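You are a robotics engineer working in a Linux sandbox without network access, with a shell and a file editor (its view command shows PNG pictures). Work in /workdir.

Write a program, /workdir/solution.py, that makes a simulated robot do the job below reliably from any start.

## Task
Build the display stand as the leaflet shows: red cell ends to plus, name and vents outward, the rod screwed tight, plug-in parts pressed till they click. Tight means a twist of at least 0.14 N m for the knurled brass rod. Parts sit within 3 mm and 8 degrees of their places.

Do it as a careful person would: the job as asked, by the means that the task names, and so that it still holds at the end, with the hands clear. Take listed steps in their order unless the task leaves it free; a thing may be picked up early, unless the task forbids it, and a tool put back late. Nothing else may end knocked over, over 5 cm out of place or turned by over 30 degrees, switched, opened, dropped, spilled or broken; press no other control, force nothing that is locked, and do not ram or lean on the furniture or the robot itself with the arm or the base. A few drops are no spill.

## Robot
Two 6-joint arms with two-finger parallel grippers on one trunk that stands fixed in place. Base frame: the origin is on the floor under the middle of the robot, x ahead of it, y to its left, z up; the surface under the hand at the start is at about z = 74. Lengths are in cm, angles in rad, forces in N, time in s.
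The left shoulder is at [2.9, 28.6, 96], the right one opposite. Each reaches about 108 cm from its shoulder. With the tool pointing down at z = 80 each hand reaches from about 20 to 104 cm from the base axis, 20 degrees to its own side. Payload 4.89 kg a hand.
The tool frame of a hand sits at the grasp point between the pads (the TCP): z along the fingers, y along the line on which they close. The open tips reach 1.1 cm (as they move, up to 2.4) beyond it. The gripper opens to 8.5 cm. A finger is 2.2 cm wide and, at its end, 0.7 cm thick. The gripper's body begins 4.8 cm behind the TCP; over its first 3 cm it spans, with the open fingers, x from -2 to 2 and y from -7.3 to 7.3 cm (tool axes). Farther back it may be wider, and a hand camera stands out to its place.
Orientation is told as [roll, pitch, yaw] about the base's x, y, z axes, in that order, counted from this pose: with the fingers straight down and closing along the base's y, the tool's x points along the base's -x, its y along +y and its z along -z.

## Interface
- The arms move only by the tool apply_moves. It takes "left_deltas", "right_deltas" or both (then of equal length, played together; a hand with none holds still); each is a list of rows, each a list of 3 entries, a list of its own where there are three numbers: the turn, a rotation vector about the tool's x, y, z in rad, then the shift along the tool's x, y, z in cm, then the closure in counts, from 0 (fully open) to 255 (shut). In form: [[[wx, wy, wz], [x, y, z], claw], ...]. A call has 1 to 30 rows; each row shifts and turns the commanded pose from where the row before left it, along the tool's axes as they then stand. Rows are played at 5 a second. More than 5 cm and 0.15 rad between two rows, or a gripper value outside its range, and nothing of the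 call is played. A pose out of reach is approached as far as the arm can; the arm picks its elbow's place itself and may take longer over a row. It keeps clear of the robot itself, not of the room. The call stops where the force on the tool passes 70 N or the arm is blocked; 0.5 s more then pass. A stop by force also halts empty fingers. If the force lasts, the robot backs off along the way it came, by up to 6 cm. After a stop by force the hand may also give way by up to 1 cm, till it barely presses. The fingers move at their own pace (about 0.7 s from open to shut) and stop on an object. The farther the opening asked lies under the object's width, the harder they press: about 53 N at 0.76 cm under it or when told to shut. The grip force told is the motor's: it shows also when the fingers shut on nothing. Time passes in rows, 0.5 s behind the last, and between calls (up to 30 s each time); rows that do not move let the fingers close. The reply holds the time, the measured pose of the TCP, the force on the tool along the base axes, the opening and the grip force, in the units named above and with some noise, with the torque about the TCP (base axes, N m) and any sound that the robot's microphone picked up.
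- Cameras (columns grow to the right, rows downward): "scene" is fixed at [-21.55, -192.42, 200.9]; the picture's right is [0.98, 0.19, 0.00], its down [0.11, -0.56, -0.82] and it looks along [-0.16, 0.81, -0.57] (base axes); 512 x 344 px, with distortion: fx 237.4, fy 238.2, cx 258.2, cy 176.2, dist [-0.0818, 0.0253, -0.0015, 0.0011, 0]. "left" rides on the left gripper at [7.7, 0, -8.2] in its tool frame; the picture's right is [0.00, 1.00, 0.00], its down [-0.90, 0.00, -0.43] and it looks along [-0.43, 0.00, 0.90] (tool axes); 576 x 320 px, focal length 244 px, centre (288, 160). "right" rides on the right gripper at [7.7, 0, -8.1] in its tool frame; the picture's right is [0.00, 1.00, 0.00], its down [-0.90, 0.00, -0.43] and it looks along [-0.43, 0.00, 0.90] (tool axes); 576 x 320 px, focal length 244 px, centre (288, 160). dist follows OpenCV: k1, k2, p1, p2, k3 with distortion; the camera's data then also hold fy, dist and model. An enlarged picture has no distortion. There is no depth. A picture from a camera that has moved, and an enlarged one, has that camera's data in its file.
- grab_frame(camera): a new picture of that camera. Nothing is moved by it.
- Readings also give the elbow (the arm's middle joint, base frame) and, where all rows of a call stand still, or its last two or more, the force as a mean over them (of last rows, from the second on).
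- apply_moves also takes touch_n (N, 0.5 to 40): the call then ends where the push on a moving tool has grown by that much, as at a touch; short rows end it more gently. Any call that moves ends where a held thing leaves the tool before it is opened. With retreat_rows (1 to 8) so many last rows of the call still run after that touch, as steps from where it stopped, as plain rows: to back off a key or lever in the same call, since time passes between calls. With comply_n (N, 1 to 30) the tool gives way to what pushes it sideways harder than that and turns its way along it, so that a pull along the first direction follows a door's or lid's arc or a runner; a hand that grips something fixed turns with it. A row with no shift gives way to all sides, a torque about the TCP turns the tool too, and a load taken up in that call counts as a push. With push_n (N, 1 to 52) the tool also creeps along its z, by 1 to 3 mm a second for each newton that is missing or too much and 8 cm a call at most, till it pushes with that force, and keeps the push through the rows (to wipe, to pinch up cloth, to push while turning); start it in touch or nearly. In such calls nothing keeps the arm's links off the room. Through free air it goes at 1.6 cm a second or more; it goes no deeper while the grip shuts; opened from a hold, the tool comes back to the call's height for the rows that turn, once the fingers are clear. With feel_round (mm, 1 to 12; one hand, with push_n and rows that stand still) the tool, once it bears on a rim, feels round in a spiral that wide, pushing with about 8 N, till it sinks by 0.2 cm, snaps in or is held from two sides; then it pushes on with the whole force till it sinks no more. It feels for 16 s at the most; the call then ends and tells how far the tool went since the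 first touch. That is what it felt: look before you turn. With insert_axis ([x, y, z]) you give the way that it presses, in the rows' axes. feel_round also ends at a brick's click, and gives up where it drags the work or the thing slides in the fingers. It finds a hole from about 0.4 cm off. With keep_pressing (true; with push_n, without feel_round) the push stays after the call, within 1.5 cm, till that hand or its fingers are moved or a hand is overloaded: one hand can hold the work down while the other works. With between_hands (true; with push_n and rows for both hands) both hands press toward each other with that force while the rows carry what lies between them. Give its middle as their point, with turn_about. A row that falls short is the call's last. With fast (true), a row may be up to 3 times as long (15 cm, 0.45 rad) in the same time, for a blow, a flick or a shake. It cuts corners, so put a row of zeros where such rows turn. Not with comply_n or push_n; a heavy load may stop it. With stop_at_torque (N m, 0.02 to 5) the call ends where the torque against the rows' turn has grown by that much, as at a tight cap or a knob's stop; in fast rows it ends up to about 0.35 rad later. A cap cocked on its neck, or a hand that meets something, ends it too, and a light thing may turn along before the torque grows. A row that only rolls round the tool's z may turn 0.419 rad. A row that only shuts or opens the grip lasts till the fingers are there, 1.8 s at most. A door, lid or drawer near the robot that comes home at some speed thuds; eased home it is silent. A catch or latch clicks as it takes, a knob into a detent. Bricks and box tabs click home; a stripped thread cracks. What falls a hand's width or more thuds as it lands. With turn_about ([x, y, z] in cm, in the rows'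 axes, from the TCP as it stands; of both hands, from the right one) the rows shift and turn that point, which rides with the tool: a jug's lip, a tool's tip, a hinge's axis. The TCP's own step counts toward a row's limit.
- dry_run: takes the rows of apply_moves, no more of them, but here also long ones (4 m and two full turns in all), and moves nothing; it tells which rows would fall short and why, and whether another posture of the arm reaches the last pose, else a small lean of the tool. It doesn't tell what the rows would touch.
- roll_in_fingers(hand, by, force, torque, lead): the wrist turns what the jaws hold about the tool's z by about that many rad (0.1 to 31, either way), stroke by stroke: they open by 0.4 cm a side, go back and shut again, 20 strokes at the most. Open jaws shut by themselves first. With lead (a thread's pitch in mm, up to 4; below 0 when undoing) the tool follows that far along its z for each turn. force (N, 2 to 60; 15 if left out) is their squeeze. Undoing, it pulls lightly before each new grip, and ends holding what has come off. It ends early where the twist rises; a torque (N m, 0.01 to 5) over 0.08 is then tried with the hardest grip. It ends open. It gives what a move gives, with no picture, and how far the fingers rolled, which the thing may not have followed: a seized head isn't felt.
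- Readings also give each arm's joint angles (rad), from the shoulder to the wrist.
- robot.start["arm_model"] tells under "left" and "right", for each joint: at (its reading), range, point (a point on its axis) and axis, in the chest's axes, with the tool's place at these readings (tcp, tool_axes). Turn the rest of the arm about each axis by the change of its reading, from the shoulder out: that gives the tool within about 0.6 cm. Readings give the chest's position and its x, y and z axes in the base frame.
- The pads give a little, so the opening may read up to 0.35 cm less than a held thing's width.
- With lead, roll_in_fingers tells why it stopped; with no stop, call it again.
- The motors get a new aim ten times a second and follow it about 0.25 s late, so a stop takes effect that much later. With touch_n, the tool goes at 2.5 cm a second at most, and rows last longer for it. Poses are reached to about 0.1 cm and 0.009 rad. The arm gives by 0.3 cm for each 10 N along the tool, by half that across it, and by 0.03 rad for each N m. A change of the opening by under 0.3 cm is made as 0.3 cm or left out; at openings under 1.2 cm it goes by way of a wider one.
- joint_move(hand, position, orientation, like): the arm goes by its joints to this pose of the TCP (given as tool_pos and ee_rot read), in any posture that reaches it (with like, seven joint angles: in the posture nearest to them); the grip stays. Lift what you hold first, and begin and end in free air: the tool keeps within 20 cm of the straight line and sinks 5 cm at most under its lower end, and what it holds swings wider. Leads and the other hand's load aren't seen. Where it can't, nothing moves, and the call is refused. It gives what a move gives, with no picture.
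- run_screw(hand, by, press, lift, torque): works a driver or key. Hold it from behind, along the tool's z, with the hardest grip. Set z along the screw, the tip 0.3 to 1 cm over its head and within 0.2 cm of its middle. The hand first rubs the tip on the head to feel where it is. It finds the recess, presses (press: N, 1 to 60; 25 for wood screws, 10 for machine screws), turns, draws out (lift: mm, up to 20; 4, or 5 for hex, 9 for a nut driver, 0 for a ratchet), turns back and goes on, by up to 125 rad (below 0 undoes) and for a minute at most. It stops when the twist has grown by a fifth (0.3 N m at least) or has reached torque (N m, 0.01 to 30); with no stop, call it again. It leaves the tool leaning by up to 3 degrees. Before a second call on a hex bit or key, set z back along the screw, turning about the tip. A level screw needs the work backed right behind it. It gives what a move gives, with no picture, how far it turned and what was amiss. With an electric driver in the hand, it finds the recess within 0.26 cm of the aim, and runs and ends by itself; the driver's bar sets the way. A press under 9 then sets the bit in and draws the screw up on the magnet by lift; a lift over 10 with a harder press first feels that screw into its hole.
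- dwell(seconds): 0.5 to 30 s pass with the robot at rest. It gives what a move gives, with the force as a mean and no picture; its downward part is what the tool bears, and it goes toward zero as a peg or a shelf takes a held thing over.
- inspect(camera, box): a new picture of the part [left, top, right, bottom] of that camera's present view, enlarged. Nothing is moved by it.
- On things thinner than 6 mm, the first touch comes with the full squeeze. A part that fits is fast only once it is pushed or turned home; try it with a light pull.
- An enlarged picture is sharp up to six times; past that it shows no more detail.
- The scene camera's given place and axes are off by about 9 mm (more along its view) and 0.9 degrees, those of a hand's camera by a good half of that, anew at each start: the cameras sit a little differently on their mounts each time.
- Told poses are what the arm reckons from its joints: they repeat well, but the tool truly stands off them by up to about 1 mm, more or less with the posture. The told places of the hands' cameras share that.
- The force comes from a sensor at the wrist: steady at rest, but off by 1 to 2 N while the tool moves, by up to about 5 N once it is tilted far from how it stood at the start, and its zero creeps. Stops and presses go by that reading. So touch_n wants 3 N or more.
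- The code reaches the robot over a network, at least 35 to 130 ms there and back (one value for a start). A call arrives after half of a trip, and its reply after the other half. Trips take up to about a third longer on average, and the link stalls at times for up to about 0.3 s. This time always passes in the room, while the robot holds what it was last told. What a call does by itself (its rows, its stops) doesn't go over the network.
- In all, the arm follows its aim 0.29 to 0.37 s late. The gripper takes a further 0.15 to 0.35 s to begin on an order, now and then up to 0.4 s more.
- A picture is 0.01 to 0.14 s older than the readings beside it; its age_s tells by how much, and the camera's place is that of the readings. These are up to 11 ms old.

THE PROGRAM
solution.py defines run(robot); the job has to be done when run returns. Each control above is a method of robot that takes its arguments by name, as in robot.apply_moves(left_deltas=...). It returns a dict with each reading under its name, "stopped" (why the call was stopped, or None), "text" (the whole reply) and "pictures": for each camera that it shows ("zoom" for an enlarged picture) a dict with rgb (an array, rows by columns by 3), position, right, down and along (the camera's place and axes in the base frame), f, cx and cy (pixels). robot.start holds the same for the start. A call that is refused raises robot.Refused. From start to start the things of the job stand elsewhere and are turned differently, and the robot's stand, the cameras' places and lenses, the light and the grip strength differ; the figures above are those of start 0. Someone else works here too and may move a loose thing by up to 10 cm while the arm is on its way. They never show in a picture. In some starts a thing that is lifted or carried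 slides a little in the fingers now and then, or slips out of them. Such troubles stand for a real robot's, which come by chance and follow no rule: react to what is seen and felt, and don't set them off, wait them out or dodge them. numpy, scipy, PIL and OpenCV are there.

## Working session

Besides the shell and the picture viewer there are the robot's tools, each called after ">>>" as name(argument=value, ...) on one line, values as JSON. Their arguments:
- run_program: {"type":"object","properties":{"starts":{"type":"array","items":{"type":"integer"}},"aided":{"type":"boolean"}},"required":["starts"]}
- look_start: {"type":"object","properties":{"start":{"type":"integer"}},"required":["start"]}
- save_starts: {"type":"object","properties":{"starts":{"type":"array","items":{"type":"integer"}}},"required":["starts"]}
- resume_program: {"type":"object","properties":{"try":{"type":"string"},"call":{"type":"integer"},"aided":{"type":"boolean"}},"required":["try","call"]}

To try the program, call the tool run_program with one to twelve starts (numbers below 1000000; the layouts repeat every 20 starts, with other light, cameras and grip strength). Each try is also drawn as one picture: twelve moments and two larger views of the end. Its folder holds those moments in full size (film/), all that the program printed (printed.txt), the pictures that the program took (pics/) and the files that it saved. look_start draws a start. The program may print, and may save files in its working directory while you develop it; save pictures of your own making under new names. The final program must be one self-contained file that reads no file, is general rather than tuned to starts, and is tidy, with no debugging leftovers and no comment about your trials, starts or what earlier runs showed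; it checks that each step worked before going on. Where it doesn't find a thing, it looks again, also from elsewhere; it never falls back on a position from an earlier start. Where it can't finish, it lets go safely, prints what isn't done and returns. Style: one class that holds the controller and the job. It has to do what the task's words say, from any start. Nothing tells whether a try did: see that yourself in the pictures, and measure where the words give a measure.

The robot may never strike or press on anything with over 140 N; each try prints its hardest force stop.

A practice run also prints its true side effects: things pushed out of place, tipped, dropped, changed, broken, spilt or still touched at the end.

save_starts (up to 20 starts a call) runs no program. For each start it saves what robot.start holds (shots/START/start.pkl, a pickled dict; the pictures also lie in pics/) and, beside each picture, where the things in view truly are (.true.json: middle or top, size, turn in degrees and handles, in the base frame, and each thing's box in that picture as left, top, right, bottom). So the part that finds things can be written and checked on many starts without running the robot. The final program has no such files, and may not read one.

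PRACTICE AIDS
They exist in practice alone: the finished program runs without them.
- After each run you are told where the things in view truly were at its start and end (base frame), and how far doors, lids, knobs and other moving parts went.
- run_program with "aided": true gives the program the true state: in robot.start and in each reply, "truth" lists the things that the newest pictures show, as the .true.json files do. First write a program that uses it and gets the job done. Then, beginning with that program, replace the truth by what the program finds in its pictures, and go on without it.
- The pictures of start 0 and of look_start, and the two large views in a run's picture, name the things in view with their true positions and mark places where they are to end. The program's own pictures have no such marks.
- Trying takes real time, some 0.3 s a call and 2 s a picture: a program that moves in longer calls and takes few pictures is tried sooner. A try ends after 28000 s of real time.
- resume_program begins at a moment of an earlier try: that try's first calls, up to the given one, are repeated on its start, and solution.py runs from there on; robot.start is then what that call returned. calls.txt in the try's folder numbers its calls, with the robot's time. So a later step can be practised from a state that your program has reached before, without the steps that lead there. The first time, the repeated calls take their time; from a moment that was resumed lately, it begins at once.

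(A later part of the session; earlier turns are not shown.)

```bash
cd /workdir/dev && cat ctrl.py see.py
```

```text
class StandBuilder:
    """Controller and job: finds the kit's parts with the hand cameras and assembles the display stand."""

    def __init__(self, robot):
        self.robot, self.reply = robot, robot.start
        self.aim = {hand: self.tool(hand) for hand in HANDS}
        self.claw = {hand: 0 for hand in HANDS}
        self.arms = {hand: self.arm_geometry(hand) for hand in HANDS}
        self.lens = {hand: np.zeros(7) for hand in HANDS}
        self.cast = {hand: np.zeros(3) for hand in HANDS}
        self.shapes = {"stand": stand_shape(), **part_shapes()}
        self.chance = np.random.default_rng(0)
        self.stand = frame((0, 0, TABLE + BOARD_THICK))
        self.stands = {}
        self.hand = "right"
        self.held = None
        self.fixtures = np.zeros((0, 3))
        self.cloth = np.zeros((0, 3))
        self.parts = {name: Record(name=name, kind=kind, body=self.shapes[kind], pose=None, seated=False) for name, kind in KINDS.items()}
        self.shots = robot.start["pictures"]
        self.mount = {hand: inverse(self.aim[hand]) @ self.told_camera(self.shots[hand]) for hand in HANDS}

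    # ---- Arms

    def tool(self, hand):
        turn = Rotation.from_euler("xyz", self.reply[hand + "_ee_rot"]).as_matrix()
        return frame(self.reply[hand + "_tool_pos"], turn @ DOWN)

    def width(self, hand):
        return self.reply[hand + "_width"]

    def arm_geometry(self, hand):
        model = self.robot.start["arm_model"][hand]
        chest = frame(self.reply["chest position"], np.transpose(self.reply["chest axes"]))
        return Record(at=np.array(model["at"]), limits=np.array(model["range"]), points=carry(chest, model["point"]),
                      axes=unit(np.array(model["axis"]) @ chest[:3, :3].T), tool=self.tool(hand))

    def posture(self, hand, tool):
        """The joint angles and link corners with which an arm reaches a tool pose, or None."""
        arm = self.arms[hand]
        points, axes, pitch_axis = arm.points, arm.axes, arm.axes[1]
        length = (arm.tool[:3, 3] - points[5]) @ arm.tool[:3, 2]
        home, wrist = [pose[:3, 3] - length * pose[:3, 2] - points[0] for pose in (arm.tool, tool)]
        aside = home @ pitch_axis / np.hypot(*wrist[:2])
        if abs(aside) > 0.7:
            return None
        pan = angle(axes[0], pitch_axis, turned(Z, np.arccos(aside)) @ wrist)
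        back = turned(axes[0], -pan)
        x, z = back @ tool[:3, 0], back @ tool[:3, 2]
        hinge = np.cross(pitch_axis, z) * np.sign(np.cross(pitch_axis, arm.tool[:3, 2]) @ axes[5])
        pitch = angle(pitch_axis, axes[5], hinge)
        swing = turned(pitch_axis, pitch)
        second, first = [points[0] + back @ wrist + swing @ (points[i] - points[0] - home) for i in (5, 4)]
        upper, fore, span = [link - pitch_axis * (link @ pitch_axis)
                             for link in (points[3] - points[1], points[4] - points[3], first - points[1])]
        cosine = (span @ span - upper @ upper - fore @ fore) / (2 * np.sqrt((upper @ upper) * (fore @ fore)))
        if abs(cosine) > np.cos(LEAST_BEND):
            return None
        bend = np.arccos(cosine) - angle(pitch_axis, upper, fore)
        lift = angle(pitch_axis, upper + turned(pitch_axis, bend) @ fore, span)
        nod = angle(axes[5], arm.tool[:3, 2], swing.T @ z)
        roll = angle(axes[6], arm.tool[:3, 0], turned(axes[5], -nod) @ swing.T @ x)
        joints = arm.at + [pan, lift, 0, bend, (pitch - lift - bend) * (axes[4] @ pitch_axis), nod, roll]
        middle = arm.limits.mean(1)
        joints = middle + (joints - middle + np.pi) % (2 * np.pi) - np.pi
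        margin = np.minimum(joints - arm.limits[:, 0], arm.limits[:, 1] - joints)
        if np.delete(margin, 2).min() < 0.1 or abs(np.sin(joints[5])) < 0.35:
            return None
        elbow = points[1] + turned(pitch_axis, lift) @ (points[3] - points[1])
        corners = (np.array([elbow, first, second]) - points[0]) @ back
        return Record(joints=joints, corners=np.r_[corners, [wrist]] + points[0])

    def attitude(self, hand, joints):
        """The tool's axes at these joint angles."""
        arm = self.arms[hand]
        turn = np.eye(3)
        for axis, by in zip(arm.axes, joints - arm.at):
            turn = turn @ turned(axis, by)
        return turn @ arm.tool[:3, :3]

    def line(self, hand, start, end, stride=4.0):
        """Tool poses, one a row, along a straight line; the tool turns the way that its joints allow."""
        turn = rotvec(inverse(start) @ end)
        ends = [self.posture(hand, pose) for pose in (start, end)] if np.linalg.norm(turn) > 0.5 else [None]
        count = max(2, int(np.ceil(np.linalg.norm(end[:3, 3] - start[:3, 3]) / stride * 1.2)))
        while True:
            shares = np.arange(1, count + 1) / count
            shares -= 0.2 * np.sin(2 * np.pi * shares) / (2 * np.pi) * (1 + 3 * (count < 5))
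            turns = [self.attitude(hand, ends[0].joints + share * (ends[1].joints - ends[0].joints)) if all(ends)
                     else start[:3, :3] @ turned(turn, share) for share in shares]
            poses = [frame(start[:3, 3] + share * (end[:3, 3] - start[:3, 3]), turn)
                     for share, turn in zip(shares, turns)][:-1] + [end]
            steps = [inverse(a) @ b for a, b in zip([start] + poses, poses)]
            excess = max(max(np.linalg.norm(rotvec(step)) / 0.145, np.linalg.norm(step[:3, 3]) / 4.9) for step in steps)
            if excess < 1:
                return poses
            count = max(count + 1, int(count * excess))

    def play(self, hand, poses, **options):
        """Play tool poses as rows, and keep track of the pose that the arm aims at. True if all of them were played."""
        for first in range(0, len(poses), 30):
            path = [self.aim[hand]] + poses[first:first + 30]
            steps = [inverse(a) @ b for a, b in zip(path, path[1:])]
            rows = [[rotvec(step).tolist(), step[:3, 3].tolist(), self.claw[hand]] for step in steps]
            self.reply = self.robot.apply_moves(**{hand + "_deltas": rows}, **options)
            self.aim[hand] = path[-1]
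            if self.reply["stopped"] or np.linalg.norm((self.tool(hand) - path[-1])[:3, 3]) > 0.5:
                self.aim[hand] = self.tool(hand)
                return False
        off = inverse(self.aim[hand]) @ self.tool(hand)
        self.aim[hand] = self.aim[hand] @ frame(0.4 * off[:3, 3], 0.4 * rotvec(off))
        return True

    def move(self, hand, end, stride=4.0, **options):
        return self.play(hand, self.line(hand, self.aim[hand], end, stride) + [end], **options)

    # ---- Pictures

    @staticmethod
    def told_camera(shot):
        left, _, right = np.linalg.svd(np.c_[shot["right"], shot["down"], shot["along"]])
        return frame(shot["position"], left @ right)

    def view(self, hand, shot):
        """A picture with its camera's data, and its colours balanced on the board or the table."""
        image = cv2.GaussianBlur(shot["rgb"].astype(np.float32), (0, 0), 0.8)
        view = Record(hand=hand, image=image, told=self.told_camera(shot), told_focal=shot["f"], width=self.width(hand),
                      centre=np.array([shot["cx"], shot["cy"]]), grain=1.5)
        view.tool = view.told @ inverse(self.mount[hand])
        self.correct(view, self.lens[hand])
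        tones = tone(image)
        some = tones[::4, ::4].reshape(-1, 3)
        for name in ("board", "table"):
            offsets = some - tone(SWATCHES[name][0])
            near = np.abs(offsets[:, 1:] - self.cast[hand][1:]).max(1) < 0.16
            if near.mean() > 0.08:
                self.cast[hand] = np.median(offsets[near], 0)
                break
        cells = np.int32(np.clip((tones - self.cast[hand] - TONE_LOW) / TONE_STEP + 0.5, 0, np.subtract(TONE_CELLS, 1)))
        fingers = cv2.dilate(silhouette(view, self.screens(view)[0][0], view.tool), np.ones((round(view.focal / 25) | 1,) * 2))
        cells = np.where(fingers, -1, np.ravel_multi_index(np.moveaxis(cells, -1, 0), TONE_CELLS))
        view.tones, view.level = np.pad(cells, 1, constant_values=-1), self.cast[hand][0]
        return view

    @staticmethod
    def correct(view, lens):
        view.pose, view.focal = view.told @ frame(lens[:3], lens[3:6]), view.told_focal * (1 + lens[6])

    def camera(self, hand, tool):
        """What a hand's camera would be at a tool pose."""
        shot = self.shots[hand]
        view = Record(told=tool @ self.mount[hand], told_focal=shot["f"], centre=np.array([shot["cx"], shot["cy"]]),
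                      size=np.array(shot["rgb"].shape[1::-1]))
        self.correct(view, self.lens[hand])
        return view

    def enlarged(self, hand, middle, zoom):
        size = self.camera(hand, self.aim[hand]).size
        half = size / 2 / zoom
        middle = np.clip(middle, half, size - half)
        return self.robot.inspect(camera=hand, box=np.r_[middle - half, middle + half].tolist())["pictures"]["zoom"]

    def close_up(self, hand, points, margin=8):
        """An enlarged picture that holds the given points."""
        camera = self.camera(hand, self.tool(hand))
        pixels = np.clip(project(camera, points), 0, camera.size)
        zoom = np.clip((camera.size / (np.ptp(pixels, axis=0) + 2 * margin)).min(), 1.05, 5)
        return self.view(hand, self.enlarged(hand, (pixels.min(0) + pixels.max(0)) / 2, zoom))

    def panorama(self, hand):
        """The camera's whole view at twice its size, put together from four enlarged pictures."""
        size = self.camera(hand, self.aim[hand]).size
        return self.stitched([self.view(hand, self.enlarged(hand, size * [column, row], 2))
                              for row in (0.25, 0.75) for column in (0.25, 0.75)])

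    @staticmethod
    def stitched(tiles):
        def joined(pieces):
            return np.vstack([np.hstack(pieces[:2]), np.hstack(pieces[2:])])

        view = tiles[0]
        view.image = joined([tile.image * np.float32(np.exp(view.level - tile.level)) for tile in tiles])
        view.tones = np.pad(joined([tile.tones[1:-1, 1:-1] for tile in tiles]), 1, constant_values=-1)
        return view

    # ---- Seeing

    def ground(self, points):
        """The height of the board or the table under the points."""
        local = carry(inverse(self.stand), points)
        inside = np.all([(local[..., i] > low) & (local[..., i] < high) for i, (low, high) in enumerate(BOARD)], 0)
        return self.stand[2, 3] - BOARD_THICK * ~inside

    def rested(self, body, poses):
        """The poses, lowered or raised till the body touches the ground."""
        points = body.cloud[::1 + len(body.cloud) // 150] @ poses[:, :3, :3].transpose(0, 2, 1) + poses[:, None, :3, 3]
        poses[:, 2, 3] -= (points[..., 2] - self.ground(points)).min(1)
        return poses

    def search(self, body, views, seeds, shift, turn, resting=False, rounds=10, keep=10, axes=np.eye(3)):
        """Climb from the best seeds to the poses whose colours fit the views best. Gives poses and merits, best first."""
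        def merit(poses):
            total = sum(evidence(body, poses, view)[0] for view in views) / len(views)
            middles = poses[:, :3] @ np.r_[body.middle, 1]
            return total / body.shown.sum(1).mean() - resting * 0.1 * (middles[:, 2] - self.stand[2, 3]) / body.radius

        poses = self.rested(body, seeds) if resting else seeds
        poses = poses[np.argsort(-merit(poses))[:keep]]
        for size in 0.75 ** np.arange(rounds):
            noise = self.chance.normal(size=(len(poses), 30, 6)) * np.r_[shift, turn] * size
            noise *= self.chance.random(noise.shape) < 0.6
            noise[:, 0] = 0
            tried, noise = np.repeat(poses, 30, 0), noise.reshape(-1, 2, 3) @ axes.T
            middles = tried[:, :3] @ np.r_[body.middle, 1] + noise[:, 0]
            tried[:, :3, :3] = Rotation.from_rotvec(noise[:, 1]).as_matrix() @ tried[:, :3, :3]
            tried[:, :3, 3] = middles - tried[:, :3, :3] @ body.middle
            merits = merit(self.rested(body, tried) if resting else tried).reshape(-1, 30)
            poses = tried[merits.argmax(1) + 30 * np.arange(len(poses))]
        order = np.argsort(-merits.max(1))
        return poses[order], merits.max(1)[order]

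    def screens(self, view):
        return [(gripper(round(view.width, 1))[:6], view.tool)]

    def fit(self, body, pose, views, play, reaches=(0.25, 0.15, 0.08, 0.05, 0.05), screens=(), lens=None, axes=np.eye(3)):
        """Move a body till its edges lie on those in the views. Play is how far it may be off, along and about the
        axes. With a lens, that is fitted too. Gives the pose and the share of its edges that were found."""
        change = np.r_[np.zeros(6), np.zeros(7) if lens is None else lens]
        basis = block_diag(axes, axes, np.eye(7))
        stiffness = basis * np.r_[play, LENS_PLAY * (1e-6 if lens is None else 1)] ** -2.0 @ basis.T
        middle, first, share = carry(pose, body.middle), pose, 0.0
        for reach in reaches:
            slopes, misses, clarity, weights, widths = [], [], [], [], []
            for view in views:
                index = outline(body, pose, view, [*screens, *self.screens(view)])
                if len(index) < 10:
                    continue
                points = carry(pose, body.points[index])
                local = carry(inverse(view.pose), points)
                span = max(2, round(reach * view.focal / np.median(local[:, 2])))
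                found, normals, weight = seek_edges(view, points, body.tangents[index] @ pose[:3, :3].T, span)
                offsets = (normals * local[:, :2]).sum(1) / local[:, 2]
                pull = np.c_[normals, -offsets] * view.focal / local[:, 2:]
                push = pull @ view.pose[:3, :3].T
                slopes.append(np.c_[push, np.cross(points - middle - change[:3], push), -pull, -np.cross(local, pull), offsets * view.focal])
                misses.append(((project(view, points) - found) * normals).sum(1))
                clarity.append(weight)
                weights.append(weight * min(1, 60 / len(index)))
                widths.append(np.full(len(index), 0.3 + span / 5))
            if not slopes:
                break
            slopes, misses, clarity, weights, widths = map(np.concatenate, (slopes, misses, clarity, weights, widths))
            step = np.zeros(13)
            for _ in range(6):
                trust = weights / (1 + ((misses + slopes @ step) / widths) ** 2) ** 1.5 / widths ** 2
                step = -np.linalg.solve(slopes.T @ (slopes * trust[:, None]) + stiffness, slopes.T @ (trust * misses) + stiffness @ change)
            change += step
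            share = np.mean((np.abs(misses + slopes @ step) < 0.6 + widths) * clarity)
            pose = frame(middle + change[:3], change[3:6]) @ frame(-middle) @ first
            if lens is not None:
                lens[:] = change[6:]
                for view in views:
                    self.correct(view, lens)
        return pose, share

    def patches(self, view, colour, size):
        """Where the view shows patches of a colour of about that size: points just above the ground."""
        cells = view.tones[1:-1, 1:-1]
        odds = np.where(cells >= 0, ODDS[COLOURS.index(colour), cells], -1)
        scale = size * view.focal / (view.pose[2, 3] - self.stand[2, 3])
        smooth = cv2.blur(odds, (round(scale) | 1,) * 2, borderType=cv2.BORDER_REPLICATE)
        count, _, stats, middles = cv2.connectedComponentsWithStats(np.uint8(smooth > max(0.0, smooth.max() - 0.9)))
        middles = middles[1:][np.argsort(-stats[1:, 4])[:8]]
        rays = np.c_[(middles - view.centre) / view.focal, np.ones(len(middles))] @ view.pose[:3, :3].T
        return view.pose[:3, 3] + rays * ((self.stand[2, 3] + 1 - view.pose[2, 3]) / rays[:, 2:])

    def calibrate(self, hand, views, pose):
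        """Fit a camera's mount and focal length, and the stand's pose, to views of the stand from several sides."""
        body, rows, places = self.shapes["stand"], [np.c_[np.zeros((3, 3)), 0.1 * np.eye(3)]], [np.zeros(3)]
        for view in views:
            guesses = self.search(body, [view], np.array([pose] * 5), [0.8, 0.8, 0.8], [0, 0, 0.02], rounds=12)[0]
            guess, _ = max((self.fit(body, guess, [view], [0.5, 0.5, 0.5, 0.01, 0.01, 0.02], (0.5, 0.3, 0.2, 0.1, 0.05))
                            for guess in guesses), key=lambda pair: pair[1])
            places.append(guess[:3, 3])
            rows.append(np.c_[np.eye(3), -view.told[:3, :3]])
        solved = np.linalg.lstsq(np.vstack(rows), np.concatenate(places), rcond=None)[0]
        self.lens[hand][:3] += solved[3:]
        for view in views:
            self.correct(view, self.lens[hand])
        return self.fit(body, frame(solved[:3], rotvec(guess) * Z), views, [0.5, 0.5, 0.5, 1e-4, 1e-4, 0.02],
                        (0.4, 0.3, 0.2, 0.12, 0.08, 0.05, 0.05), lens=self.lens[hand])

    def guesses(self, kind, views, spot, doubt):
        """Poses in which a loose part may lie near a spot, going by its colours: some for each way that it can rest."""
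        body, found = self.shapes[kind], []
        spots = spot + doubt * np.array([(x, y, 0) for x in (-1, 0, 1) for y in (-1, 0, 1)])
        for up in RESTS[kind]:
            turns = Rotation.from_rotvec(np.outer(np.arange(24) * np.pi / 12, Z)) * Rotation.align_vectors(Z, up)[0]
            seeds = np.tile(np.eye(4), (len(spots), len(turns), 1, 1))
            seeds[..., :3, :3] = turns.as_matrix()
            seeds[..., :3, 3] = spots[:, None] - turns.apply(body.middle)
            for tilt in (0, min(0.25, 0.8 / body.radius)):
                found += list(self.search(body, views, seeds.reshape(-1, 4, 4), [0.3 + doubt / 2] * 2 + [0], [tilt, tilt, 0.2], True, keep=4)[0][:2])
        return found

    def match(self, body, pose, views):
        """How well a body's colours fit the views at a pose, from -1 to 1."""
        right, shown = np.sum([evidence(body, pose[None], view) for view in views], 0)[:, 0]
        return right / max(shown, 0.3 * body.shown.sum(1).mean())

    @staticmethod
    def holes_seen(body, pose, views):
        """Above zero where a body's holes look dark in the views that should show them, below zero where they don't."""
        total = 0.0
        for view, hole in product(views, [solid for solid in body.solids if solid.flat]):
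            middle, eye = hole.corners.mean(0), carry(inverse(pose), view.pose[:3, 3])
            if unit(eye - middle) @ hole.normals[-1] > 0.25 and not hidden(body.solids, middle[None], eye)[0]:
                inside, around = [brightness(view, carry(pose, middle + size * (hole.corners - middle))) for size in (0.5, 1.5)]
                total += np.clip(around - inside, 0, 0.25) - 0.1
        return total

    def rated(self, body, pose, views, reaches=(0.25, 0.15, 0.08, 0.05, 0.05)):
        """A loose body's pose fitted to the edges, after how well it then explains the views: about 1 is good."""
        pose, share = self.fit(body, pose, views, [0.2, 0.2, 0.2, 0.1, 0.1, 0.1], reaches)
        hover = abs(self.rested(body, pose[None].copy())[0, 2, 3] - pose[2, 3])
        rating = share + 0.4 * self.match(body, pose, views) - max(0, hover - 0.25) + 0.02 * pose[2, 2]
        return Record(pose=pose, rating=rating)

    def identify(self, kind, views, spot):
        """The pose of a loose part from close views, with its rating."""
        body = self.shapes[kind]
        best = max((self.rated(body, pose, views) for pose in self.guesses(kind, views, spot, 0.15 * body.radius)), key=lambda found: found.rating)
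        alike = [best.pose @ frame(body.middle, turn) @ frame(-body.middle) for turn in [0 * Z, *LOOKALIKES.get(kind, [])]]
        best = max((self.rated(body, pose, views, (0.15, 0.08, 0.05, 0.04)) for pose in alike),
                   key=lambda found: found.rating + self.holes_seen(body, found.pose, views))
        upright = abs(best.pose[2, :3]).argmax()
        up = best.pose[:3, upright] * np.sign(best.pose[2, upright])
        if up[2] > np.cos(0.05):
            middle = carry(best.pose, body.middle)
            level = frame(middle, np.cross(up, Z)) @ frame(-middle) @ best.pose
            best.pose = self.fit(body, level, views, [0.1, 0.1, 0.05, 1e-4, 1e-4, 0.05], (0.08, 0.05, 0.04))[0]
        return best

    @staticmethod
    def blank(view, solids, pose):
        """Take what is explained out of a view."""
        covered = cv2.dilate(silhouette(view, solids, pose), np.ones((round(view.focal / 150) | 1,) * 2))
        view.tones[1:-1, 1:-1][covered > 0] = -1

    @staticmethod
    def cells_at(view, points):
        column, row = np.clip(project(view, points) + 1, 0, np.subtract(view.tones.shape[::-1], 1)).astype(int).T
        return view.tones[row, column]

    def spot_stand(self, views):
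        body, found = self.shapes["stand"], []
        for spot in thinned(np.concatenate([self.patches(view, "brown", 5) for view in views]), 4):
            seeds = np.array([frame(spot + [x, y, -1], heading * Z) for x in (-3, 0, 3) for y in (-6, -3, 0, 3, 6) for heading in (-0.5, 0, 0.5)])
            poses, merits = self.search(body, views, seeds, [1.5, 1.5, 0], [0, 0, 0.15], keep=2)
            found.append((merits[0], poses[0]))
        pose = max(found, key=lambda pair: pair[0], default=(0, None))[1]
        return pose if pose is not None and self.match(body, pose, views) > 0.3 else None

    def spot(self, kind, views):
        """Where wide views may show a loose part of a kind: poses with their merits, the likeliest first."""
        body, spots, found = self.shapes[kind], [], []
        for spot in np.concatenate([self.patches(view, *SIGNS[kind]) for view in views]):
            local = carry(inverse(self.stand), spot)
            if (np.abs(local[:2] + [5, 0]) < [40, 62]).all() and all(np.linalg.norm(spot - other) > 1.5 for other in spots):
                spots.append(spot)
        for spot in spots:
            ring = spot + body.radius * 0.7 * np.array([0 * X, X, -X, Y, -Y])
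            seen = [np.mean(self.cells_at(view, ring) >= 0) / np.linalg.norm(view.pose[:3, 3] - spot) for view in views]
            near = [views[i] for i in np.argsort(seen)[::-1][:3] if seen[i] > 0]
            for pose in self.guesses(kind, near, spot, min(1.2, 0.3 * body.radius)) if near else []:
                if self.match(body, pose, near) > -0.2:
                    found.append(self.rated(body, pose, near, (0.4, 0.3, 0.2)))
                    found[-1].rating *= max(np.mean(self.cells_at(view, carry(pose, body.skin)) >= 0) for view in near) ** 0.5
        return sorted(found, key=lambda each: -each.rating)

    def spot_cloth(self, views):
        """Points on top of any heap of cloth beside the board."""
        grid = np.stack(np.meshgrid(np.arange(-40, 45, 1.0), np.arange(-80, 80, 1.0), 0.0, indexing="ij"), -1)
        points = carry(self.stand, grid.reshape(-1, 3))
        cells = np.array([self.cells_at(view, points) for view in views])
        odds = np.where(cells >= 0, ODDS[COLOURS.index("cloth"), cells], np.inf).min(0)
        cloth = np.uint8((odds > 0) & np.isfinite(odds) & (self.ground(points) < self.stand[2, 3])).reshape(grid.shape[:2])
        cloth = cv2.morphologyEx(cv2.morphologyEx(cloth, cv2.MORPH_CLOSE, np.ones((3, 3))), cv2.MORPH_OPEN, np.ones((3, 3)))
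        heights = np.minimum(1.6 * cv2.distanceTransform(cloth, cv2.DIST_L2, 3), 14).ravel()
        return (points + np.outer(heights, Z))[heights > 0]
```

```bash
cd /workdir/dev && cat plan.py t14.py har.py; ls /workdir /workdir/runs /workdir/shots | head -80
```

```text
    # ---- Planning

    def obstacles(self, but=None):
        """Points on all that stands about, but for one part."""
        known = [part for part in self.parts.values() if part.pose is not None and part is not but]
        return np.concatenate([carry(self.stand, self.fixtures), self.cloth] + [carry(part.pose, part.body.cloud) for part in known])

    def room(self, tool, width, cloud, load=None):
        """The least gap that a hand and its load leave to the ground and the obstacles, beyond a small margin."""
        solids = gripper(round(width, 1))
        margins = np.where(np.arange(len(solids)) < 4, 0.08, 0.45)
        corners = carry(tool, np.concatenate([solid.corners for solid in solids]))
        least = (corners[:, 2] - self.ground(corners) - np.repeat(margins, [len(solid.corners) for solid in solids])).min()
        if least < 0:
            return least
        local = carry(inverse(tool), cloud)
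        near = local[(np.abs(local - [2.2, 0, -10]) < [9.7, 9.2, 14]).all(1)]
        for solid, margin in zip(solids, margins):
            least = min(least, gap(solid, near).min(initial=9) - margin)
        if load:
            local = carry(inverse(load.grip), local)
            near = local[np.linalg.norm(local - load.part.body.middle, axis=1) < load.part.body.radius + 2]
            corners = carry(tool @ load.grip, load.part.body.corners)
            least = min(least, (corners[:, 2] - self.ground(corners)).min(), *[gap(solid, near).min(initial=9) for solid in load.part.body.solids])
        return min(least, 1.5)

    def reaches(self, hand, tool, cloud):
        """Whether an arm can take a pose with its forearm and wrist well clear of everything."""
        posture = self.posture(hand, tool)
        if not posture:
            return False
        links = np.concatenate([np.linspace(a, b, 4) for a, b in zip(posture.corners, posture.corners[1:])])
        tall = cloud[cloud[:, 2] > links[:, 2].min() - 9]
        return links[:, 2].min() > self.stand[2, 3] + 10 and (np.linalg.norm(tall[:, None] - links, axis=2) > 8.5).all()

    def route(self, hand, goal):
        """Tool poses that lead clear of everything to a goal: straight if possible, else over the top."""
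        start, cloud, width = self.aim[hand], self.obstacles(), max(self.width(hand), OPEN * (1 - self.claw[hand] / 255))
        need = min(1.2, *[self.room(tool, width, cloud, self.held) - 0.1 for tool in (start, goal)])
        low = min(start[2, 3], goal[2, 3])
        for inward, rise in product((0, 8, 18), (0, 4, 8, 12, 17, 23, 30)):
            stops = [start]
            for tool in (start, goal) if rise else ():
                above = raised(tool, max(0, low + rise - tool[2, 3]))
                stops.append(frame(-inward * unit(tool[:3, 3] * [1, 1, 0]) * (not self.posture(hand, above))) @ above)
            stops.append(goal)
            poses = [pose for a, b in zip(stops, stops[1:]) if not np.allclose(a, b) for pose in self.line(hand, a, b)]
            if all(self.reaches(hand, pose, cloud) and self.room(pose, width, cloud, self.held) > need for pose in poses[:-1]):
                return poses + [goal]
        return None

    def vantage(self, hand, points, eye, attitudes=ATTITUDES):
        """A tool pose that puts the camera at the eye with the points in view, or None."""
        cloud, best, most = self.obstacles(), None, 0.6
        for yaw, pitch in attitudes:
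            turn = turned(Z, yaw) @ turned(Y, pitch) @ DOWN
            tool = frame(eye - turn @ self.mount[hand][:3, 3], turn)
            camera = self.camera(hand, tool)
            seen = (np.abs(project(camera, points) - camera.centre) < camera.centre * 0.97).all(1)
            seen &= ~hidden(gripper(OPEN)[:6], carry(inverse(tool), points), self.mount[hand][:3, 3], 0.4)
            if seen.mean() > most and self.reaches(hand, tool, cloud) and self.room(tool, OPEN, cloud) > 1.2:
                best, most = tool, seen.mean() + 0.1
        return best

    def access(self, hand, part, pose, grasp, cloud, rise, enough=np.inf):
        """The best way to have a part in a grasp at a pose: with room to come and go, empty and loaded, or None."""
        tools = pose @ np.array(SYMMETRIES[part.kind]) @ grasp.pose
        costs = 1.5 * (1 + tools[:, 2, 2]) + 0.06 * (1 + tools[:, 0, 0]) + 3 * tools[:, 2, 1] ** 2
        best, whole = None, np.r_[cloud, carry(pose, part.body.cloud)]
        for tool, cost in [(tools[i], costs[i]) for i in np.argsort(costs)]:
            if cost >= enough or tool[2, 2] > -0.3 or abs(tool[2, 1]) > 0.5:
                continue
            checks = [(tool, grasp.width + 0.8, cloud), (tool, grasp.width, cloud)]
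            checks += [(backed(tool, by), grasp.width + 0.8, whole) for by in (0, 1.5, 3, APPROACH)]
            checks += [(raised(tool, by), grasp.width, cloud) for by in np.linspace(1.5, rise, 3)]
            rooms = list(takewhile(lambda room: room > 0, (self.room(*check) for check in checks)))
            if len(rooms) < len(checks):
                continue
            cost += 0.3 * np.exp(-min(rooms[:2] + rooms[-3:]) / 0.3)
            if cost < enough and all(self.reaches(hand, each, cloud) for each in (tool, backed(tool, APPROACH), raised(tool, rise))):
                best, enough = Record(tool=tool, cost=cost), cost
        return best

    def transfer(self, hand, part, source, target, seating, known=None):
        """The best grasp with which a hand can move a part from one pose to another, or None."""
        cloud, best, known = self.obstacles(part), None, {} if known is None else known
        cloud = [cloud[np.linalg.norm(cloud[:, :2] - pose[:2, 3], axis=1) < 45] for pose in (source, target)]
        for number, grasp in enumerate(grasps(part.kind)):
            enough = best.cost - grasp.cost if best else np.inf
            if enough <= 0 or (seating and not grasp.seats):
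                continue
            if number not in known:
                known[number] = self.access(hand, part, source, grasp, cloud[0], LIFT)
            take = known[number]
            rise = SEATS[part.name][2] + HOVER if seating else LIFT
            give = take and self.access(hand, part, target, grasp, cloud[1], rise, enough - take.cost)
            if give:
                best = Record(hand=hand, grasp=grasp, take=take.tool, give=give.tool, seating=seating, rise=rise,
                              cost=grasp.cost + take.cost + give.cost)
        return best

    def free_spots(self, part):
        """Level places with room around them, the handiest first."""
        grid = carry(self.stand, [(x, y, 0) for x in np.arange(-30, 16, 2) for y in np.arange(-40, 41, 2)])
        ring = (part.body.radius + 0.5) * np.array([X, -X, Y, -Y]) * (0.5 if part.kind == "rod" else 1)
        heights = np.array([self.ground(grid + offset) for offset in ring])
        grid[:, 2] = heights[0]
        cloud = self.obstacles(part)
        space = cKDTree(cloud[cloud[:, 2] > self.stand[2, 3] + 0.1, :2]).query(grid[:, :2])[0] - part.body.radius
        cost = 0.08 * np.linalg.norm(grid - carry(self.stand, -12 * X), axis=1) + 0.05 * np.linalg.norm(grid - part.pose[:3, 3], axis=1)
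        order = np.argsort(cost - np.minimum(space, 8))
        spots = []
        for spot in grid[order][((np.ptp(heights, axis=0) == 0) & (space > 1) & (grid[:, 0] > NEAREST))[order]]:
            if all(np.linalg.norm(spot - other) > 9 for other in spots):
                spots.append(spot)
        return spots[:4]

    def next_step(self, hand, part, source, depth):
        """A transfer that seats a part, or sets it down so that it can be seated after at most so many more."""
        if depth == 0:
            return self.transfer(hand, part, source, self.seat(part), True)
        up = source[2, :3]
        rests = [Z] + [rest for rest in unit(np.array(RESTS[part.kind], float)) if depth > 1 and rest @ up > 0.9]
        if part.kind == "rod" and depth > 1:
            rests.append(unit(unit(up * [1, 1, 0]) - 0.1 * Z))
        known = {}
        for spot, rest in product(self.free_spots(part), rests[depth > 1:]):
            steps = []
            for spin in SPINS[::2 if len(SYMMETRIES[part.kind]) < 24 or rest[2] < 0.9 or part.kind == "cell" else 24]:
                turn = spin[:3, :3] @ Rotation.align_vectors(Z, rest)[0].as_matrix()
                target = self.rested(part.body, frame(spot - turn @ part.body.middle, turn)[None])[0]
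                steps.append((self.transfer(hand, part, source, target, False, known), target))
            for step, target in sorted([pair for pair in steps if pair[0]], key=lambda pair: pair[0].cost):
                if any(self.next_step(each, part, target, depth - 1) for each in sorted(HANDS, key=lambda each: each != hand)):
                    return step
        return None

    def plan(self, part):
        """The first transfer on the shortest way to a part's seat, or None."""
        for depth, hand in product(range(3), sorted(HANDS, key=lambda each: each != self.hand)):
            step = self.next_step(hand, part, part.pose, depth)
            if step:
                return step
        return None

    def seat(self, part):
        host, pose, _ = SEATS[part.name]
        return (self.stand if host == "stand" else self.parts[host].pose) @ pose
from har import *
cal=pickle.load(open('cal.pkl','rb')); out,_=pickle.load(open('poses.pkl','rb')); cloth=pickle.load(open('cloth.pkl','rb'))
def scene(s):
    b=builder(s); b.stand=cal[s]['left'][1]; b.cloth=cloth[s]; b.fixtures=np.r_[fixture_points(),b.shapes['stand'].cloud]
    for n,xy in RACK.items(): b.parts[n].pose=b.stand@frame([*xy,0])
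    for key,(k,p) in out.items():
        if key[0]==s: [x for x in b.parts.values() if x.kind==k and x.pose is None][0].pose=p
    return b
if __name__=='__main__':
  for s in map(int,sys.argv[1:]):
    b=scene(s); log=[]
    for part in b.parts.values():
        t=time.time(); txt=''
        for k in range(4):
            b.hand=b.nearer_hand(part.pose[:3,3]); st=b.plan(part)
            if not st: txt+=' NONE'; break
            tl=lambda T:round(np.degrees(np.arccos(np.clip(-T[2,2],-1,1)))); yw=lambda T:round(np.degrees(np.arctan2(-T[0,1],T[1,1])))
            txt+=f" {st.hand[0]}{tl(st.take)}>{tl(st.give)}"+(f"c{st.cost:.1f}" if st.cost>1 and st.seating else '')
            part.pose=st.give@inverse(st.take)@part.pose
            if st.seating: break
        part.pose=b.seat(part)
        if txt not in (' l0>0',' r0>0'): log.append(f"{part.name}:{txt}"+(f" {time.time()-t:.0f}s" if time.time()-t>4 else ''))
    print(s,' | '.join(log),flush=True)
# offline harness: builds the class from the dev sources and feeds it recorded views
import pickle,sys,time,numpy as np,cv2
from PIL import Image
SRC=['geo.py','models.py','ctrl.py','see.py']
import os
for extra in ('plan.py','job.py'):
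    if os.path.exists('/workdir/dev/'+extra): SRC.append(extra)
exec(compile(''.join(open('/workdir/dev/'+f).read() for f in SRC),'/workdir/dev/_all.py','exec')); open('/workdir/dev/_all.py','w').write(''.join(open('/workdir/dev/'+f).read() for f in SRC))
np.set_printoptions(precision=3,suppress=True,linewidth=170)
def datafile(s): return f'/workdir/runs/{"009" if s<8 else "010"}_start{s}/data.pkl'
def load(s): return pickle.load(open(datafile(s),'rb'))
def builder(s):
    st=pickle.load(open(f'/workdir/shots/{s}/start.pkl','rb'))
    return StandBuilder(Record(start=st))
def mk(b,v):
    tag,hand,told,f,c,w,rgb=v
    b.reply={**b.reply,hand+'_width':w}
    def one(rgb,c):
        view=b.view(hand,dict(rgb=rgb,position=told[:3,3],right=told[:3,0],down=told[:3,1],along=told[:3,2],f=f,cx=c[0],cy=c[1])); view.rgb=np.ascontiguousarray(rgb); view.tag=tag; view.cast=b.cast[hand].copy(); return view
    if rgb.shape[1]>600:
        v=b.stitched([one(rgb[r:r+320,q:q+576],c-[q,r]) for r in (0,320) for q in (0,576)]); v.rgb=np.ascontiguousarray(rgb); return [v]
    return [one(rgb,c)]
def draw(view,items,scale=1,colour=(0,255,255)):
    im=cv2.resize(view.rgb,None,fx=scale,fy=scale,interpolation=cv2.INTER_CUBIC)
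    for body,pose in items:
        idx=outline(body,pose,view)
        if len(idx)==0: continue
        for u,v in project(view,carry(pose,body.points[idx])):
            cv2.circle(im,(int((u*scale-.5)*16),int((v*scale-.5)*16)),10,colour,-1,cv2.LINE_AA,4)
    return np.ascontiguousarray(im[::-1,::-1])
def crop(view,body,pose,size=200,items=None,pad=1.25):
    p=project(view,carry(pose,body.corners)); m=(p.min(0)+p.max(0))/2; h=max(np.ptp(p,axis=0).max()/2*pad,10); sc=size/2/h
    M=np.float32([[sc,0,size/2-m[0]*sc+.5*sc-.5],[0,sc,size/2-m[1]*sc+.5*sc-.5]])
    im=cv2.warpAffine(view.rgb,M,(size,size),flags=cv2.INTER_CUBIC)
    for bd,ps in items if items is not None else [(body,pose)]:
        idx=outline(bd,ps,view)
        if len(idx):
            for u,v in (project(view,carry(ps,bd.points[idx]))-m)*sc+size/2-.5: cv2.circle(im,(int(u*16),int(v*16)),8,(0,255,255),-1,cv2.LINE_AA,4)
    return np.ascontiguousarray(im[::-1,::-1])
def label(im,text): cv2.putText(im,text,(2,12),0,.4,(255,255,255),1,cv2.LINE_AA); return im
def sheet(ims,cols=2,out='/workdir/pics/v.png'):
    h=max(i.shape[0] for i in ims);w=max(i.shape[1] for i in ims)
    c=np.zeros(((len(ims)+cols-1)//cols*h,cols*w,3),np.uint8)
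    for k,i in enumerate(ims): c[k//cols*h:k//cols*h+i.shape[0],k%cols*w:k%cols*w+i.shape[1]]=i
    Image.fromarray(c).save(out)
KIND={'ballast weight':'weight','green cell':'cell','dimmer board':'dimmer','orange relay':'relay','stand lid':'lid','brass flange':'flange','knurled brass rod':'rod','padded rod head':'head','dimmer knob':'knob','vent panel':'long panel','name panel':'long panel','end panel':'end panel'}
def samples(solids,spacing):
    top=[];rows=[]
    for si,s in enumerate(solids):
        for a,b,one,other in s.edges:
            A,B=s.corners[a],s.corners[b]; n=max(1,int(np.linalg.norm(B-A)/spacing))
            n1,n2=(s.normals[-1],s.normals[-1]) if s.flat else (s.normals[one],s.normals[other])
            for t in (np.arange(n)+.5)/n:
                top.append((si,a,b,t)); rows.append(np.r_[A+t*(B-A),unit(B-A),n1,n2,s.flat or n1@n2<.9])
    top=np.array(top);rows=np.array(rows);keep=np.ones(len(top),bool)
    for si,o in enumerate(solids):
        if o.flat: continue
        same=np.array([solids[int(k)].colour==o.colour for k in top[:,0]])&(top[:,0]!=si)
        keep&=~(same&(gap(o,rows[:,:3])<.004))
    top=top[keep];rows=rows[keep]
    off=np.cumsum([0]+[len(s.corners) for s in solids])
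    ia=(off[top[:,0].astype(int)]+top[:,1]).astype(int);ib=(off[top[:,0].astype(int)]+top[:,2]).astype(int);t=top[:,3:4]
    def pts(sol):
        c=np.concatenate([s.corners for s in sol]);return c[ia]*(1-t)+c[ib]*t
    return Record(solids=solids,points=rows[:,:3],tangents=rows[:,3:6],normals=(rows[:,6:9],rows[:,9:12]),sharp=rows[:,12]>0,corners=np.concatenate([s.corners for s in solids])),pts
def jointfit(build,par,cases,reaches=(.2,.15,.1,.07,.05,.05),spacing=.08,sig=(.2,.2,.2,.1,.1,.1),b=None):
    """cases: list of [pose, views]; shared dimensions"""
    names=list(par); n=len(names); x=np.array([par[k] for k in names],float); x0=x.copy(); mkb=lambda x:build(Record(**dict(zip(names,x))))
    for reach in reaches:
        body,pts=samples(mkb(x),spacing); p0=pts(mkb(x)); dp=np.array([(pts(mkb(x+np.eye(n)[i]*1e-4))-p0)/1e-4 for i in range(n)])
        J=[];r=[];w=[];wd=[]
        for ci,(pose,views) in enumerate(cases):
            for v in views:
                idx=outline(body,pose,v,b.screens(v) if b else ())
                if len(idx)<5: continue
                P=carry(pose,p0[idx]); L=carry(inverse(v.pose),P); span=max(2,round(reach*v.focal/np.median(L[:,2])))
                f,nr,we=seek_edges(v,P,body.tangents[idx]@pose[:3,:3].T,span)
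                push=(np.c_[nr,-(nr*L[:,:2]).sum(1)/L[:,2]]*v.focal/L[:,2:])@v.pose[:3,:3].T
                j=np.zeros((len(idx),n+6*len(cases))); j[:,:n]=np.einsum('kij,ij->ik',dp[:,idx],push@pose[:3,:3]); j[:,n+6*ci:n+6*ci+6]=np.c_[push,np.cross(P-pose[:3,3],push)]
                J.append(j);r.append(((project(v,P)-f)*nr).sum(1));w.append(we);wd.append(np.full(len(idx),.3+span/5))
        J,r,w,wd=map(np.concatenate,(J,r,w,wd)); K=np.diag(np.r_[np.full(n,.2),np.tile(sig,len(cases))]**-2.); d=np.zeros(J.shape[1])
        for _ in range(8):
            t=w/(1+((r+J@d)/wd)**2)**1.5/wd**2/6; H=J.T@(J*t[:,None])+K
            d=-np.linalg.solve(H,J.T@(t*r)+K@np.r_[x-x0,np.zeros(len(d)-n)])
        x=x+d[:n]
        for ci,c in enumerate(cases):
            e=d[n+6*ci:n+6*ci+6]; c[0]=frame(c[0][:3,3]+e[:3],cv2.Rodrigues(e[3:])[0]@c[0][:3,:3])
    sd=np.sqrt(np.diag(np.linalg.inv(H)))
    print('res',np.median(np.abs(r+J@d)).round(2),', '.join(f'{k}={x[i]:.3f}({sd[i]*1000:.0f})' for i,k in enumerate(names)))
    return samples(mkb(x),spacing)[0]
def closeups(kind,starts=range(20)):
    cal=pickle.load(open('cal.pkl','rb')); out,_=pickle.load(open('poses.pkl','rb')); cases=[]
    for s in starts:
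        if s==10: continue
        d=load(s); b=builder(s); groups={}
        for h in HANDS: b.lens[h]=cal[s][h][0]
        for v in d['views']:
            if v[0]=='whole' or (isinstance(v[0],tuple) and KIND[v[0][0]]==kind):
                vs=mk(b,v)
                if v[0]!='whole': groups.setdefault(v[0],[]).extend(vs)
        for key,views in groups.items():
            for v in views: v.s=s; v.stand=cal[s][v.hand][1]
            cases.append([out[(s,)+key][1] if (s,)+key in out else frame(key[1]),views])
    return cases
/workdir:
dev
explib.py
main1.py
main2.py
main3.py
mont.py
pics
runs
shots
solution.py
start0
tab.py

/workdir/runs:
002_start1
003_start0
004_start0
005_start0
006_start0
007_start0
008_start14
008_start2
008_start6
009_start0
009_start1
009_start2
009_start3
009_start4
009_start5
009_start6
009_start7
009_start8
009_start9
010_start10
010_start11
010_start12
010_start13
010_start14
010_start15
010_start16
010_start17
010_start18
010_start19
010_start8
010_start9
011_start0
011_start1
012_start0
012_start4
012_start6
013_start0
013_start4
014_start0
015_start0

/workdir/shots:
0
1
10
11
12
13
14
15
16
17
18
19
2
3
4
5
6
7
8
9
```

```bash
cd /workdir; ls runs/015_start0 | head -30; ls runs/015_start0/film runs/015_start0/pics | head -30; cat runs/015_start0/printed.txt | head
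```

```text
calls.txt
ck_back_cell.pkl
ck_dimmer.pkl
ck_flange.pkl
ck_front_cell.pkl
ck_head.pkl
ck_knob.pkl
ck_left_panel.pkl
ck_lid.pkl
ck_name_panel.pkl
ck_relay.pkl
ck_right_panel.pkl
ck_rod.pkl
ck_vent_panel.pkl
ck_weight.pkl
film
film.png
fit_0053_weight_glance.jpg
fit_0056_weight_glance.jpg
fit_0059_weight_weigh_up.jpg
fit_0061_weight_weigh_up.jpg
fit_0062_stand_host_pose.jpg
fit_0071_weight_glance.jpg
fit_0079_cell_glance.jpg
fit_0082_cell_glance.jpg
fit_0085_cell_weigh_up.jpg
fit_0087_cell_weigh_up.jpg
fit_0088_stand_host_pose.jpg
fit_0095_cell_glance.jpg
fit_0102_cell_glance.jpg
runs/015_start0/film:
00_0s.png
01_26s.png
02_71s.png
03_107s.png
04_137s.png
05_173s.png
06_245s.png
07_306s.png
08_382s.png
09_478s.png
10_736s.png
11_822s.png

runs/015_start0/pics:
056_zoom.json
056_zoom.png
058_zoom.json
058_zoom.png
061_zoom.json
061_zoom.png
065_zoom.json
065_zoom.png
069_zoom.json
069_zoom.png
072_zoom.json
072_zoom.png
075_zoom.json
075_zoom.png
076_zoom.json
weight [.04 -.02 .01]; front cell [.04 . .01]; back cell [.05 .03 .06]; dimmer [.04 -.04 .03]; relay [.04 -.05 -.13]; name panel [.03 . .09]; vent panel [.05 .04 .14]; left panel [-.01 .04 .15]; right panel [-. -.03 .05]; lid [-.08 -.01 -.04]; flange [-. .03 -.06]; rod [.03 .05 -.04]; knob [.03 -.02 -.15]; head [.07 .03 -.32]; real 840s
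```

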